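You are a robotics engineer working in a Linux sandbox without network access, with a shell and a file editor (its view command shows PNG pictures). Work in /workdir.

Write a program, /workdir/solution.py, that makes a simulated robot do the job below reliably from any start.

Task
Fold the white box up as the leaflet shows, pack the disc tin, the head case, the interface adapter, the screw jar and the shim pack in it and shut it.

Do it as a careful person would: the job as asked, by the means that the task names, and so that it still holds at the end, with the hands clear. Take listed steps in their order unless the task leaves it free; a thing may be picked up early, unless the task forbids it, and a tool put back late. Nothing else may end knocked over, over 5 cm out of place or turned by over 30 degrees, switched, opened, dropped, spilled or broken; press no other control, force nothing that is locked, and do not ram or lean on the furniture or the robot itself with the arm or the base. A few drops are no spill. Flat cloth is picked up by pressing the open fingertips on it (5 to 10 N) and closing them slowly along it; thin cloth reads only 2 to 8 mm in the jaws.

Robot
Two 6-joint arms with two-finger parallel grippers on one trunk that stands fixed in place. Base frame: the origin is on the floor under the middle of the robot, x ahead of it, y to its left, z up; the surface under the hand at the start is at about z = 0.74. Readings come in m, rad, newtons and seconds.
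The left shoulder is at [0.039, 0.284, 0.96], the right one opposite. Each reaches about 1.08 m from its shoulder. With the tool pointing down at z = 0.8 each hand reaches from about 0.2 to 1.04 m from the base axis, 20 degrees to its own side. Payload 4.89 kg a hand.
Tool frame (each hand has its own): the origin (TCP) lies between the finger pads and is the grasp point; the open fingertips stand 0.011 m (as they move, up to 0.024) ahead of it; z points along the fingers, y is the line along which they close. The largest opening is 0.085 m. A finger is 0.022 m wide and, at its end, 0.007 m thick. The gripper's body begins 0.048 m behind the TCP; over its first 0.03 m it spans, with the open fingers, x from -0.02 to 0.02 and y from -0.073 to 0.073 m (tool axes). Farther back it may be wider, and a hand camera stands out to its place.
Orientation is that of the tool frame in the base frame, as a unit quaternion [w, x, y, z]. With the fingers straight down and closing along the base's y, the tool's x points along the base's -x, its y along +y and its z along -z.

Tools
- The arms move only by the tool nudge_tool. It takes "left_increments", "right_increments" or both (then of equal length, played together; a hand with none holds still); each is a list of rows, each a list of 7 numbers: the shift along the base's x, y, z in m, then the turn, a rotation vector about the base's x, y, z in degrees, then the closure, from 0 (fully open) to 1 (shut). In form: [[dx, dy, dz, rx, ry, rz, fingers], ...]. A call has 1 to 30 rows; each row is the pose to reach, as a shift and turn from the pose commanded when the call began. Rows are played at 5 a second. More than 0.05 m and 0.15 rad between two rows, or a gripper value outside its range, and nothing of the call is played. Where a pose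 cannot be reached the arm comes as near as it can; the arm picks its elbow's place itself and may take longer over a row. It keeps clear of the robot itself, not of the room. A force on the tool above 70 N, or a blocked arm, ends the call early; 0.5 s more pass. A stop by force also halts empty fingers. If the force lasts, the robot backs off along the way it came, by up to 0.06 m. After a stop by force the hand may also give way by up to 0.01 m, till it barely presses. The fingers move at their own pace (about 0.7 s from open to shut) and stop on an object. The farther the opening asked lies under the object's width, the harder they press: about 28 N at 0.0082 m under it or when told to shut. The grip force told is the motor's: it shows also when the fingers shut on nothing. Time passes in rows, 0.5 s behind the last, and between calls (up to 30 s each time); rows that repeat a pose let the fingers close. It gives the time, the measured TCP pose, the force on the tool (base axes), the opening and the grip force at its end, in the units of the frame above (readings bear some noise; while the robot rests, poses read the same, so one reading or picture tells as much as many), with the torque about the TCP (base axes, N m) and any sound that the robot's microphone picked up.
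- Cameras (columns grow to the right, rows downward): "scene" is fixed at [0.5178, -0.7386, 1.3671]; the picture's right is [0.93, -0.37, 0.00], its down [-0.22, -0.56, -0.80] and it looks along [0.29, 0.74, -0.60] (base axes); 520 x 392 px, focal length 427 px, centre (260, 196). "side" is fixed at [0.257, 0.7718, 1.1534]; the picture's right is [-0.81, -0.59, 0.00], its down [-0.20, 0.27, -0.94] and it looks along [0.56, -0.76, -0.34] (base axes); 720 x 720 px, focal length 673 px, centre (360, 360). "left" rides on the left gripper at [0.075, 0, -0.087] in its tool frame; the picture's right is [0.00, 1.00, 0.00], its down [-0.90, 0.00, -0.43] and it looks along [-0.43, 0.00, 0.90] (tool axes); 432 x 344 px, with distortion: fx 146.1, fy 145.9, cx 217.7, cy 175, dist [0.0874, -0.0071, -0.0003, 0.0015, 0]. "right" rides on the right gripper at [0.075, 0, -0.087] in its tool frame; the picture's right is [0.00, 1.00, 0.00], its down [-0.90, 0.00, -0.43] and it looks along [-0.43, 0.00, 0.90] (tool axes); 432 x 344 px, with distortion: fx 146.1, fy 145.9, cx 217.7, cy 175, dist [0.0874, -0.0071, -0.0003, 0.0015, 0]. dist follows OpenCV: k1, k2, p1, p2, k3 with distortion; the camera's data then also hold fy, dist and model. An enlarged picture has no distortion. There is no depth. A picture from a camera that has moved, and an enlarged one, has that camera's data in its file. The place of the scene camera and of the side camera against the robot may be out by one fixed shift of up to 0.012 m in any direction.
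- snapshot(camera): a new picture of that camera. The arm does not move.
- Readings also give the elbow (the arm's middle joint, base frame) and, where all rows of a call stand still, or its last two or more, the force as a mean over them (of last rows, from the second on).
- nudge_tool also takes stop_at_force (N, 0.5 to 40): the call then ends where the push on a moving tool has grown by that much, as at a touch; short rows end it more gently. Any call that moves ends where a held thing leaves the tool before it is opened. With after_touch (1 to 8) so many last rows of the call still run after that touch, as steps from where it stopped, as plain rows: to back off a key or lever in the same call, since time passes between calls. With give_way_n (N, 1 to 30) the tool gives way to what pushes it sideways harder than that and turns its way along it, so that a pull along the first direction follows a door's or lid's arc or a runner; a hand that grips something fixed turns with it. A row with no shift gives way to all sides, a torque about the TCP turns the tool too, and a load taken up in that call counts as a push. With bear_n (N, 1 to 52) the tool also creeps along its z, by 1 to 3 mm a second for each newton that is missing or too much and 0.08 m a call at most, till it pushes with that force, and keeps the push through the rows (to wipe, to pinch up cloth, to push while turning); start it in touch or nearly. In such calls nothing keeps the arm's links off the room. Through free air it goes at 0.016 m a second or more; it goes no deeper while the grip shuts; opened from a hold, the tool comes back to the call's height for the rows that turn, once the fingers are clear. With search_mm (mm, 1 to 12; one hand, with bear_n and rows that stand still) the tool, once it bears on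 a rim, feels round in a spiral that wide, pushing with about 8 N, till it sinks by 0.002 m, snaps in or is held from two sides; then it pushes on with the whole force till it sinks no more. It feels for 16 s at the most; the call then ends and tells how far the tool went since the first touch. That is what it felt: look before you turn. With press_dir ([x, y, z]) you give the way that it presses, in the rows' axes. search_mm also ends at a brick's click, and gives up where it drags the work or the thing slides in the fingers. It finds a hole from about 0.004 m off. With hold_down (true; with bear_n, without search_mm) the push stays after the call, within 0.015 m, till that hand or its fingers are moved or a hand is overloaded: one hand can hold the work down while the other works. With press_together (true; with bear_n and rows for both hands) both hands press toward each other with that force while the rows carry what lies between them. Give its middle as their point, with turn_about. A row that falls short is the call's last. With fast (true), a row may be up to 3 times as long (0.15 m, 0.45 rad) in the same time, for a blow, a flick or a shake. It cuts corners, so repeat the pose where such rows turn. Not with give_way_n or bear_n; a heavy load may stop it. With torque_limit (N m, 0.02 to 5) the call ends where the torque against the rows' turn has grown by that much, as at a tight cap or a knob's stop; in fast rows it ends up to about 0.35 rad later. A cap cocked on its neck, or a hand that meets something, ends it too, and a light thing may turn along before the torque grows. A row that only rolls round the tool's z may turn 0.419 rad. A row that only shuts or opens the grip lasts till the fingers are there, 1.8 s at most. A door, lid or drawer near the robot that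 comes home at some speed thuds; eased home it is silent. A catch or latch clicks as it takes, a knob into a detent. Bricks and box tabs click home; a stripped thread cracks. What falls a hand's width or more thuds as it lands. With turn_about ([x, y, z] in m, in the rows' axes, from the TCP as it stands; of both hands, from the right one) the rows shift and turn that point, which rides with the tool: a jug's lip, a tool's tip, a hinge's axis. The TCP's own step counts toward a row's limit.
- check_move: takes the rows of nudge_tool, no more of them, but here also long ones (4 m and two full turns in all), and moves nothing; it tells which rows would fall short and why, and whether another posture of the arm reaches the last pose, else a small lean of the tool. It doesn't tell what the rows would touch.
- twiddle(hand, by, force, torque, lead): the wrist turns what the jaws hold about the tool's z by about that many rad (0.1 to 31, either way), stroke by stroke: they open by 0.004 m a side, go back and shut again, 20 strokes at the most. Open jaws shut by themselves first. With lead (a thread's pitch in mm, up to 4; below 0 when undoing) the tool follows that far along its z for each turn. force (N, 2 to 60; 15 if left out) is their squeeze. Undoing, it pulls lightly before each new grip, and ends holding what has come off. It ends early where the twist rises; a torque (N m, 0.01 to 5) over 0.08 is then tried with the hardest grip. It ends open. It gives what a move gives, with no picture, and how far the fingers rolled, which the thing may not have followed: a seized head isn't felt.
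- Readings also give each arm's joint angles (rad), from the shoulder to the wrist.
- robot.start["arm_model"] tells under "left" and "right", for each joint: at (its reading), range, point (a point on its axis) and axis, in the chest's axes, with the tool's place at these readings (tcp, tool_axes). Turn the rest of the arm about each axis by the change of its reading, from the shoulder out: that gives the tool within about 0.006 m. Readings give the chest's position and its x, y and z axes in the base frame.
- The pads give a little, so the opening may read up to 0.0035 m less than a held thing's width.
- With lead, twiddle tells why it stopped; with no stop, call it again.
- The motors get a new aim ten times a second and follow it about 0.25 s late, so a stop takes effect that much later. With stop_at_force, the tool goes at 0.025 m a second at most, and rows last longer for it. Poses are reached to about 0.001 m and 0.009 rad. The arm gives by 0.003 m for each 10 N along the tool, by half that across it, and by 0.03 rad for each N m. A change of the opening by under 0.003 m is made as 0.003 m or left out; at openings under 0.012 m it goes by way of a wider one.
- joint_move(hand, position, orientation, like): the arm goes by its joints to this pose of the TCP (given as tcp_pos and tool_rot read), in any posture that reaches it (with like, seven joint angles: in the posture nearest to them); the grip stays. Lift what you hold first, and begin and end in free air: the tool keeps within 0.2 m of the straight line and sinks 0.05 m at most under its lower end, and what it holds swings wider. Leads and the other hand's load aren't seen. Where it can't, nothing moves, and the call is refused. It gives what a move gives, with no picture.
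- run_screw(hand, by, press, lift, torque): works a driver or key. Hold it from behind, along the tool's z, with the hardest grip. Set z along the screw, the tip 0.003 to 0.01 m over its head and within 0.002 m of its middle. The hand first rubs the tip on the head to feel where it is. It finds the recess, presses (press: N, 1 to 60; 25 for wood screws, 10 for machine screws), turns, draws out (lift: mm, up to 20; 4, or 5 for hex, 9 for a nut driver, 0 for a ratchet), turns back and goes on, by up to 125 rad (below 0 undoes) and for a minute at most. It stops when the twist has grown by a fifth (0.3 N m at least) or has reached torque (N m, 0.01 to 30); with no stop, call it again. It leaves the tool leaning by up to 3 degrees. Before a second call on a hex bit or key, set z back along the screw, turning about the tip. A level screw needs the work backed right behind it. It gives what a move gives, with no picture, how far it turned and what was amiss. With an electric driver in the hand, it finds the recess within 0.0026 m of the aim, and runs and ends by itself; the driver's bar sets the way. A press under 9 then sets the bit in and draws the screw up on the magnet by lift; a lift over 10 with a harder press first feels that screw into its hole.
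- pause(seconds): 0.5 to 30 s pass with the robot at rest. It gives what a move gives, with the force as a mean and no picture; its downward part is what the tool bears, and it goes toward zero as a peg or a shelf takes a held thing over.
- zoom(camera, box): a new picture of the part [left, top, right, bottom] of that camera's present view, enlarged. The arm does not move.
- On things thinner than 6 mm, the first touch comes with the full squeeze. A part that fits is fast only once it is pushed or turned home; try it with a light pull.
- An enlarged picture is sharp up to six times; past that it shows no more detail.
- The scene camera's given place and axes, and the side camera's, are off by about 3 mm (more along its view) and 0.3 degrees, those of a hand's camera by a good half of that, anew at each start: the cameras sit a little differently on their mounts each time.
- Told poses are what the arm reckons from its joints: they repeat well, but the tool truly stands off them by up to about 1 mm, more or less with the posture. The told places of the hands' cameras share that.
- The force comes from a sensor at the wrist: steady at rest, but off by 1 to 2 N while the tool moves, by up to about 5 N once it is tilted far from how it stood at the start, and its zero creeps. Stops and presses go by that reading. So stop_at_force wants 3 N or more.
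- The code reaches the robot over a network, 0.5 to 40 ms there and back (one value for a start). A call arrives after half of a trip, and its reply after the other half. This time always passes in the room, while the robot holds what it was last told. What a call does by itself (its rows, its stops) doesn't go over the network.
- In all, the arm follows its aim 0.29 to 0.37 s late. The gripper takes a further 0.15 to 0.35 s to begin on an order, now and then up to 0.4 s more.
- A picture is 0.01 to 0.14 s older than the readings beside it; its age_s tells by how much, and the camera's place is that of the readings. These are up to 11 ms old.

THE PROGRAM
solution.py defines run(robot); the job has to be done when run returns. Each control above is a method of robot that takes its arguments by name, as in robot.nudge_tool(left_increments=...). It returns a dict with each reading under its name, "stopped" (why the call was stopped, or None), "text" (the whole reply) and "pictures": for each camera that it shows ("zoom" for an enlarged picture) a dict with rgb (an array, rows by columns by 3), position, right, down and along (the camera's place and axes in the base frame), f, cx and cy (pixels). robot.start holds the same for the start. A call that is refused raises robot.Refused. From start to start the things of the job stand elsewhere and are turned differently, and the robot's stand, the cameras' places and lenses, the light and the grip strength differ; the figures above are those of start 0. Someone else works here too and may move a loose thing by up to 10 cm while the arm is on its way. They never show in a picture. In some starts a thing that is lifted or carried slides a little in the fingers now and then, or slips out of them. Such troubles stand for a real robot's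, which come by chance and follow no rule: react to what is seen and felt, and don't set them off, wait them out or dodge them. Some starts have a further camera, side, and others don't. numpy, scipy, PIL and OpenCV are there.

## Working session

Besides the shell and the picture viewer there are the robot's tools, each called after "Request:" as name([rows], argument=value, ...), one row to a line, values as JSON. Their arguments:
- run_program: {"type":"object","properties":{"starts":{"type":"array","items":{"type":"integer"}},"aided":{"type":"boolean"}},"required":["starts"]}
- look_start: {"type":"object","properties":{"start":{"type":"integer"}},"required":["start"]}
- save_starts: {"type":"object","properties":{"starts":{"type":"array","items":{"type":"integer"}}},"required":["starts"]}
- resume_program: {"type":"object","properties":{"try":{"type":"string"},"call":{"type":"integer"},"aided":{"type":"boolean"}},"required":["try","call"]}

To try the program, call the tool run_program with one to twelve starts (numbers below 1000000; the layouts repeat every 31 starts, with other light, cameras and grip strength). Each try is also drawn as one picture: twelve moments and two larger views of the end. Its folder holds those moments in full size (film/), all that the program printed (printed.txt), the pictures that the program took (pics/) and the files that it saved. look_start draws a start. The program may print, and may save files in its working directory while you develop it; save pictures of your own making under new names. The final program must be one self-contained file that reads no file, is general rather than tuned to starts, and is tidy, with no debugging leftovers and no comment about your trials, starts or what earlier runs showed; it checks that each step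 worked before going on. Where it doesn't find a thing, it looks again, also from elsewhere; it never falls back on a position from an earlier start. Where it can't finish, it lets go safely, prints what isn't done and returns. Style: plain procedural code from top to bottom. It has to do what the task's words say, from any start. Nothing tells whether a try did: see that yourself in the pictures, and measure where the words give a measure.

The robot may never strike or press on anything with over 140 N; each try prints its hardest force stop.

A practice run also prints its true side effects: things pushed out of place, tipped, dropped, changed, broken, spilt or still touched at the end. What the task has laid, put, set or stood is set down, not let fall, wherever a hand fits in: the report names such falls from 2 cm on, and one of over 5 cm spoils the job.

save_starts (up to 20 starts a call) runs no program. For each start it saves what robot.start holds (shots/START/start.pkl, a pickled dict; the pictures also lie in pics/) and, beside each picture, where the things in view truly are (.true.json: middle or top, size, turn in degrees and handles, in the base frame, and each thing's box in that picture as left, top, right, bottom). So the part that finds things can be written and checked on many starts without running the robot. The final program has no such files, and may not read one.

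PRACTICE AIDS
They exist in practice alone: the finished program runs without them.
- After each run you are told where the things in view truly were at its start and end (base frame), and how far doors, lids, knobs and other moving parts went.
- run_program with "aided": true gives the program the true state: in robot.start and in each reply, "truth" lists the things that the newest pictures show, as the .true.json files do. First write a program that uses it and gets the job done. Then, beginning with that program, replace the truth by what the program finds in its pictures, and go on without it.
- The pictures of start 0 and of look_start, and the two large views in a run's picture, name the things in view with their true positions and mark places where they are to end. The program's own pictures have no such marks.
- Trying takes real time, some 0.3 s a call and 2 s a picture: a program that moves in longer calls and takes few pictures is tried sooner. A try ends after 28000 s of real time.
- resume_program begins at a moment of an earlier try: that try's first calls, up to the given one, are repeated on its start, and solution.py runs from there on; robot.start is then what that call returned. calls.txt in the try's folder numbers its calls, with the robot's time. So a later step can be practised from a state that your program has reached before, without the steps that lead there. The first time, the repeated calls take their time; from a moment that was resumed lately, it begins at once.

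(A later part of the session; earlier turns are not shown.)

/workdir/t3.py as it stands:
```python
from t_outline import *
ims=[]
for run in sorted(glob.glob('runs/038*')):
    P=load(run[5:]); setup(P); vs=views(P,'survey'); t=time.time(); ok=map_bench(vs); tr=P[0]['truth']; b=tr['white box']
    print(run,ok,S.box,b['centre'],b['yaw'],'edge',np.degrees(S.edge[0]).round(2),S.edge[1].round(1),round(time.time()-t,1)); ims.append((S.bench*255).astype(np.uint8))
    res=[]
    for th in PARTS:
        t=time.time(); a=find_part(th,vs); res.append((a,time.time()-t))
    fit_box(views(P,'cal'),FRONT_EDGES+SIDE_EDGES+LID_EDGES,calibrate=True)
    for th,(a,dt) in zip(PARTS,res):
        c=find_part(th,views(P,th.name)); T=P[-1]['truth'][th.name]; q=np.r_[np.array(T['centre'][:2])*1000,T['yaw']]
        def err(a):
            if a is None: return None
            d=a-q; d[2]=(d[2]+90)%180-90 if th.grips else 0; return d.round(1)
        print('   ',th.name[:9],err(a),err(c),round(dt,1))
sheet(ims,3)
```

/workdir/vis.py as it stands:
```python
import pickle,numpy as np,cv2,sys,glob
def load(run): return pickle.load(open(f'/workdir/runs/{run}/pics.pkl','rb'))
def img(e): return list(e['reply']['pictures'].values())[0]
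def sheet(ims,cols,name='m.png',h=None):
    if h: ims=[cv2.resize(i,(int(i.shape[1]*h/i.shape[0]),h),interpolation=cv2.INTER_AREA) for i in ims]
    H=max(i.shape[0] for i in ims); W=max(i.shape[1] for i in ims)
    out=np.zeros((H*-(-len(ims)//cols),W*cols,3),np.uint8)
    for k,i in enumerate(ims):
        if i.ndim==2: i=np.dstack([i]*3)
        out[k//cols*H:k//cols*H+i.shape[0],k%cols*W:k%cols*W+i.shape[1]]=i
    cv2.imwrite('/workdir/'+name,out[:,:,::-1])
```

View /workdir/m.png

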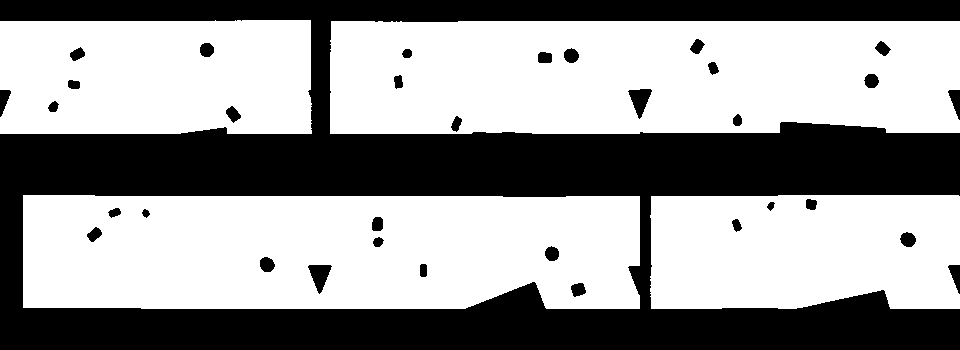

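```bash
cd /workdir; cut -c1-175 runs/017_start1/log.txt | head -16; cut -c1-200 runs/035_start1/log.txt | head -12; cut -c1-200 runs/037_start1/log.txt | grep -v peek
```

```text
[4] clamped  l p[  0 318  12] F[-0.5  7.4  4.4] r p[   0 -183   13] F[ 0.6 -1.7  4. ] ([0.648, 0.049, 0.742], -1.0, 0) 
[5] carried  l p[ -1 313  11] F[1.1 5.7 0.4] r p[   0 -181   12] F[0.2 2.6 9.9] ([0.639, -0.006, 0.741], 0.0, 0) 
[6] free  l p[  0 320 101] F[0.  0.1 0.4] r p[  -1 -194   97] F[0.3 0.4 0.1] ([0.639, -0.006, 0.742], 0.0, 0) 
[12] seesaw  l p[162  46  68] F[ 1.  -2.4  3.3] r p[-105    2   15] F[ 1.5 -0.4  2.4] ([0.635, -0.006, 0.76], 0.0, 19) 
[14] released  l p[138  45  28] F[ 0.7 -2.   3.6] r p[-105    1   46] F[ 0.9 -0.3  0.2] ([0.636, -0.006, 0.752], 1.0, 10) 
[17] held  l p[138  45  27] F[ 2.6 -1.8  3.7] r p[ 11 -38  28] F[-2.1 -0.7 22.8] ([0.635, -0.005, 0.741], 1.0, 0) RiSi 32
[18] far side  l p[82 46 38] F[ 7.1 -2.2  6.3] ([0.635, -0.005, 0.741], 1.0, 0) RiSi 136
[19] rest  l p[147  45 105] F[-0.1 -1.8  3.6] ([0.635, -0.005, 0.741], 2.0, 0) RiSi 70
[21] near side  l p[-84  41  38] F[-6.7 -0.2  3.3] ([0.636, -0.005, 0.741], 1.0, 0) LeSi 135, RiSi 70
[22] rest  l p[-150   42  106] F[-0.9 -1.8  0.1] ([0.636, -0.005, 0.741], 1.0, 0) LeSi 69, RiSi 70
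  # 25 ['stops so far: 1, the hardest at 70 N', 'stopped in row 13 (left hand): the force on the tool passed its limit at 70 N (the readings are from after the stop); the comm
  # 26 ['stops so far: 1, the hardest at 70 N']
[26] ear  l p[-53  57  41] F[-2.3  2.8  3.6] ([0.656, -0.02, 0.741], -5.0, 0) LeSi 132, RiSi 69
  # 27 ['stops so far: 1, the hardest at 70 N']
[27] rest  l p[-70 107 122] F[-0.2 -0.1 -0.4] ([0.659, -0.019, 0.741], -6.0, 0) LeSi 74, RiSi 69
  # 28 ['stops so far: 1, the hardest at 70 N']
[2] beside  l p[130  70 144] F[ 0.4 -0.4  0.4] r p[-130   61  143] F[ 1.9 -0.7  0.6] ([0.643, -0.014, 0.741], -1.0, 0) BaWa 52, LeLiWi 39, Li 48, LiFl 102, RiLiWi 38
[4]    peek  l p[130  70 144] F[ 0.4 -0.4  0.4] ([0.643, -0.014, 0.741], -1.0, 0) BaWa 52, LeLiWi 39, Li 48, LiFl 102, RiLiWi 38
[5] half  l p[113  62 144] F[3.5 0.4 0.5] r p[-112   54  142] F[-1.7 -0.3  0.9] ([0.644, -0.014, 0.742], -1.0, 0) BaWa 49, LeLiWi 68, Li 48, LiFl 102, RiLiWi 66
[6]    peek  l p[113  62 144] F[3.5 0.4 0.5] ([0.644, -0.014, 0.742], -1.0, 0) BaWa 49, LeLiWi 68, Li 48, LiFl 102, RiLiWi 66
[7] pinch  l p[ 97  61 143] F[ 3.4 -0.1  0.7] r p[-96  53 143] F[-1.7 -1.   0.4] ([0.645, -0.014, 0.742], -1.0, 0) BaWa 48, LeLiWi 91, Li 48, LiFl 102, RiLiWi 94
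[8]    peek  l p[ 97  61 143] F[ 3.4 -0.1  0.7] ([0.645, -0.014, 0.742], -1.0, 0) BaWa 48, LeLiWi 91, Li 48, LiFl 102, RiLiWi 94
[9] lid 130  l p[ 97  15 118] F[ 2.7 -0.3  1.1] r p[-98  -1 116] F[-1.5 -0.1  2.3] ([0.645, -0.018, 0.742], 2.0, 0) BaWa 65, LeLiWi 90, Li 59, LiFl 102, RiLiWi 95
[10]    peek  l p[ 97  15 118] F[ 2.7 -0.3  1.1] ([0.645, -0.018, 0.742], 2.0, 0) BaWa 65, LeLiWi 90, Li 59, LiFl 102, RiLiWi 95
[11] lid 142  l p[ 98   0 101] F[ 0.1 -0.4  1.3] r p[-97 -14 100] F[1.9 0.  1.2] ([0.643, -0.019, 0.741], 2.0, 0) BaWa 65?, LeLiWi 83, Li 59, LiFl 102, RiLiWi 83
[12]    peek  l p[ 98   0 101] F[ 0.1 -0.4  1.3] ([0.643, -0.019, 0.741], 2.0, 0) BaWa 65?, LeLiWi 83, Li 59, LiFl 102, RiLiWi 83
[13] lid 153  l p[ 98 -11  86] F[0.5 0.1 1.5] r p[-97 -26  84] F[2.5 0.1 1.2] ([0.643, -0.019, 0.741], 2.0, 0) BaWa 65?, LeLiWi 83, Li 59, LiFl 102, RiLiWi 83
[14]    peek  l p[ 98 -11  86] F[0.5 0.1 1.5] ([0.643, -0.019, 0.741], 2.0, 0) BaWa 65?, LeLiWi 83, Li 59, LiFl 102, RiLiWi 83
[2] stop  l p[  0 109 108] F[-0.6 -1.3  1.9] r p[  0 -96  33] F[ 2.3 -1.7  1.1] ([0.643, -0.019, 0.741], 2.0, 0) BaWa 65, InWa 97, LeBaEa 97, LeLiWi 83, Li 59, LiFl 102?, WaTo 82
[5] push  l p[ 0 92 98] F[-1.2  2.5  2.5] r p[  0 -97  33] F[ 2.4 -4.6  1.3] ([0.643, -0.02, 0.742], 2.0, 0) BaWa 65, InWa 97, LeBaEa 97, LeLiWi 83, Li 60, LiFl 102?, WaTo 82
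[6] push  l p[ 0 89 99] F[-1.   6.8  4.7] r p[  0 -99  33] F[ 1.9 -7.9  1. ] ([0.644, -0.021, 0.742], 2.0, 0) BaWa 66, InWa 97, LeBaEa 98, LeLiWi 83, Li 60, LiFl 102?, WaTo 82
[7] push  l p[  1  84 100] F[-0.2 17.   9.6] r p[   0 -101   33] F[  2.7 -15.    0.3] ([0.644, -0.024, 0.742], 2.0, 1) BaWa 67, InWa 97, LeBaEa 103, LeLiWi 83, Li 59, LiFl 102?, WaTo 82
[8] push  l p[-1 67 95] F[0.3 2.5 6.1] r p[  0 -99  33] F[ 1.9 -6.3  3.7] ([0.643, -0.022, 0.741], 2.0, 0) BaWa 81, InWa 97, LeBaEa 108, LeLiWi 85, Li 58, LiFl 102?, WaTo 82
[9] push  l p[ 0 66 95] F[-2.   2.6  9.4] r p[  0 -99  33] F[ 2.6 -5.8  3.2] ([0.643, -0.022, 0.741], 2.0, 0) BaWa 82, InWa 97, LeBaEa 108, LeLiWi 86, Li 59, LiFl 102?, WaTo 82
[10] push  l p[ 0 59 90] F[-0.3  1.7  6.1] r p[  0 -99  33] F[ 2.1 -6.3  3.3] ([0.643, -0.022, 0.741], 2.0, 0) BaWa 85, InWa 97, LeBaEa 97, LeLiWi 86?, Li 64, LiFl 102, WaTo 82
[11] push  l p[ 0 56 89] F[-0.3  0.9  7.9] r p[  0 -98  33] F[ 2.4 -5.5  3.1] ([0.643, -0.022, 0.741], 2.0, 0) BaWa 87, InWa 97, LeBaEa 97, LeLiWi 86?, Li 67, LiFl 102, WaTo 82
[12] lifted  l p[ -1 -13 138] F[-0.6  0.1  0.9] ([0.643, -0.019, 0.741], 2.0, 0) BaWa 87?, InWa 97, LeBaEa 97?, LeLiWi 87, Li 67, LiFl 102, WaTo 82
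[14] pressed  l p[  0 -40  76] F[-1.  -1.8  4.6] ([0.643, -0.019, 0.741], 2.0, 0) BaWa 87?, InWa 97, LeBaEa 97?, LeLiWi 88, Li 90, LiFl 102, WaTo 82
[16] borne  l p[  0 -39  71] F[-3.7  0.4 14. ] ([0.643, -0.019, 0.741], 2.0, 0) BaWa 87?, InWa 97, LeBaEa 97?, LeLiWi 88, Li 92, LiFl 102, WaTo 82
[17] off  l p[  0 -39 165] F[-0.5 -0.8  0.4] ([0.643, -0.019, 0.741], 2.0, 0) BaWa 87?, InWa 97, LeBaEa 97?, LeLiWi 88, Li 92, LiFl 102, WaTo 82
```

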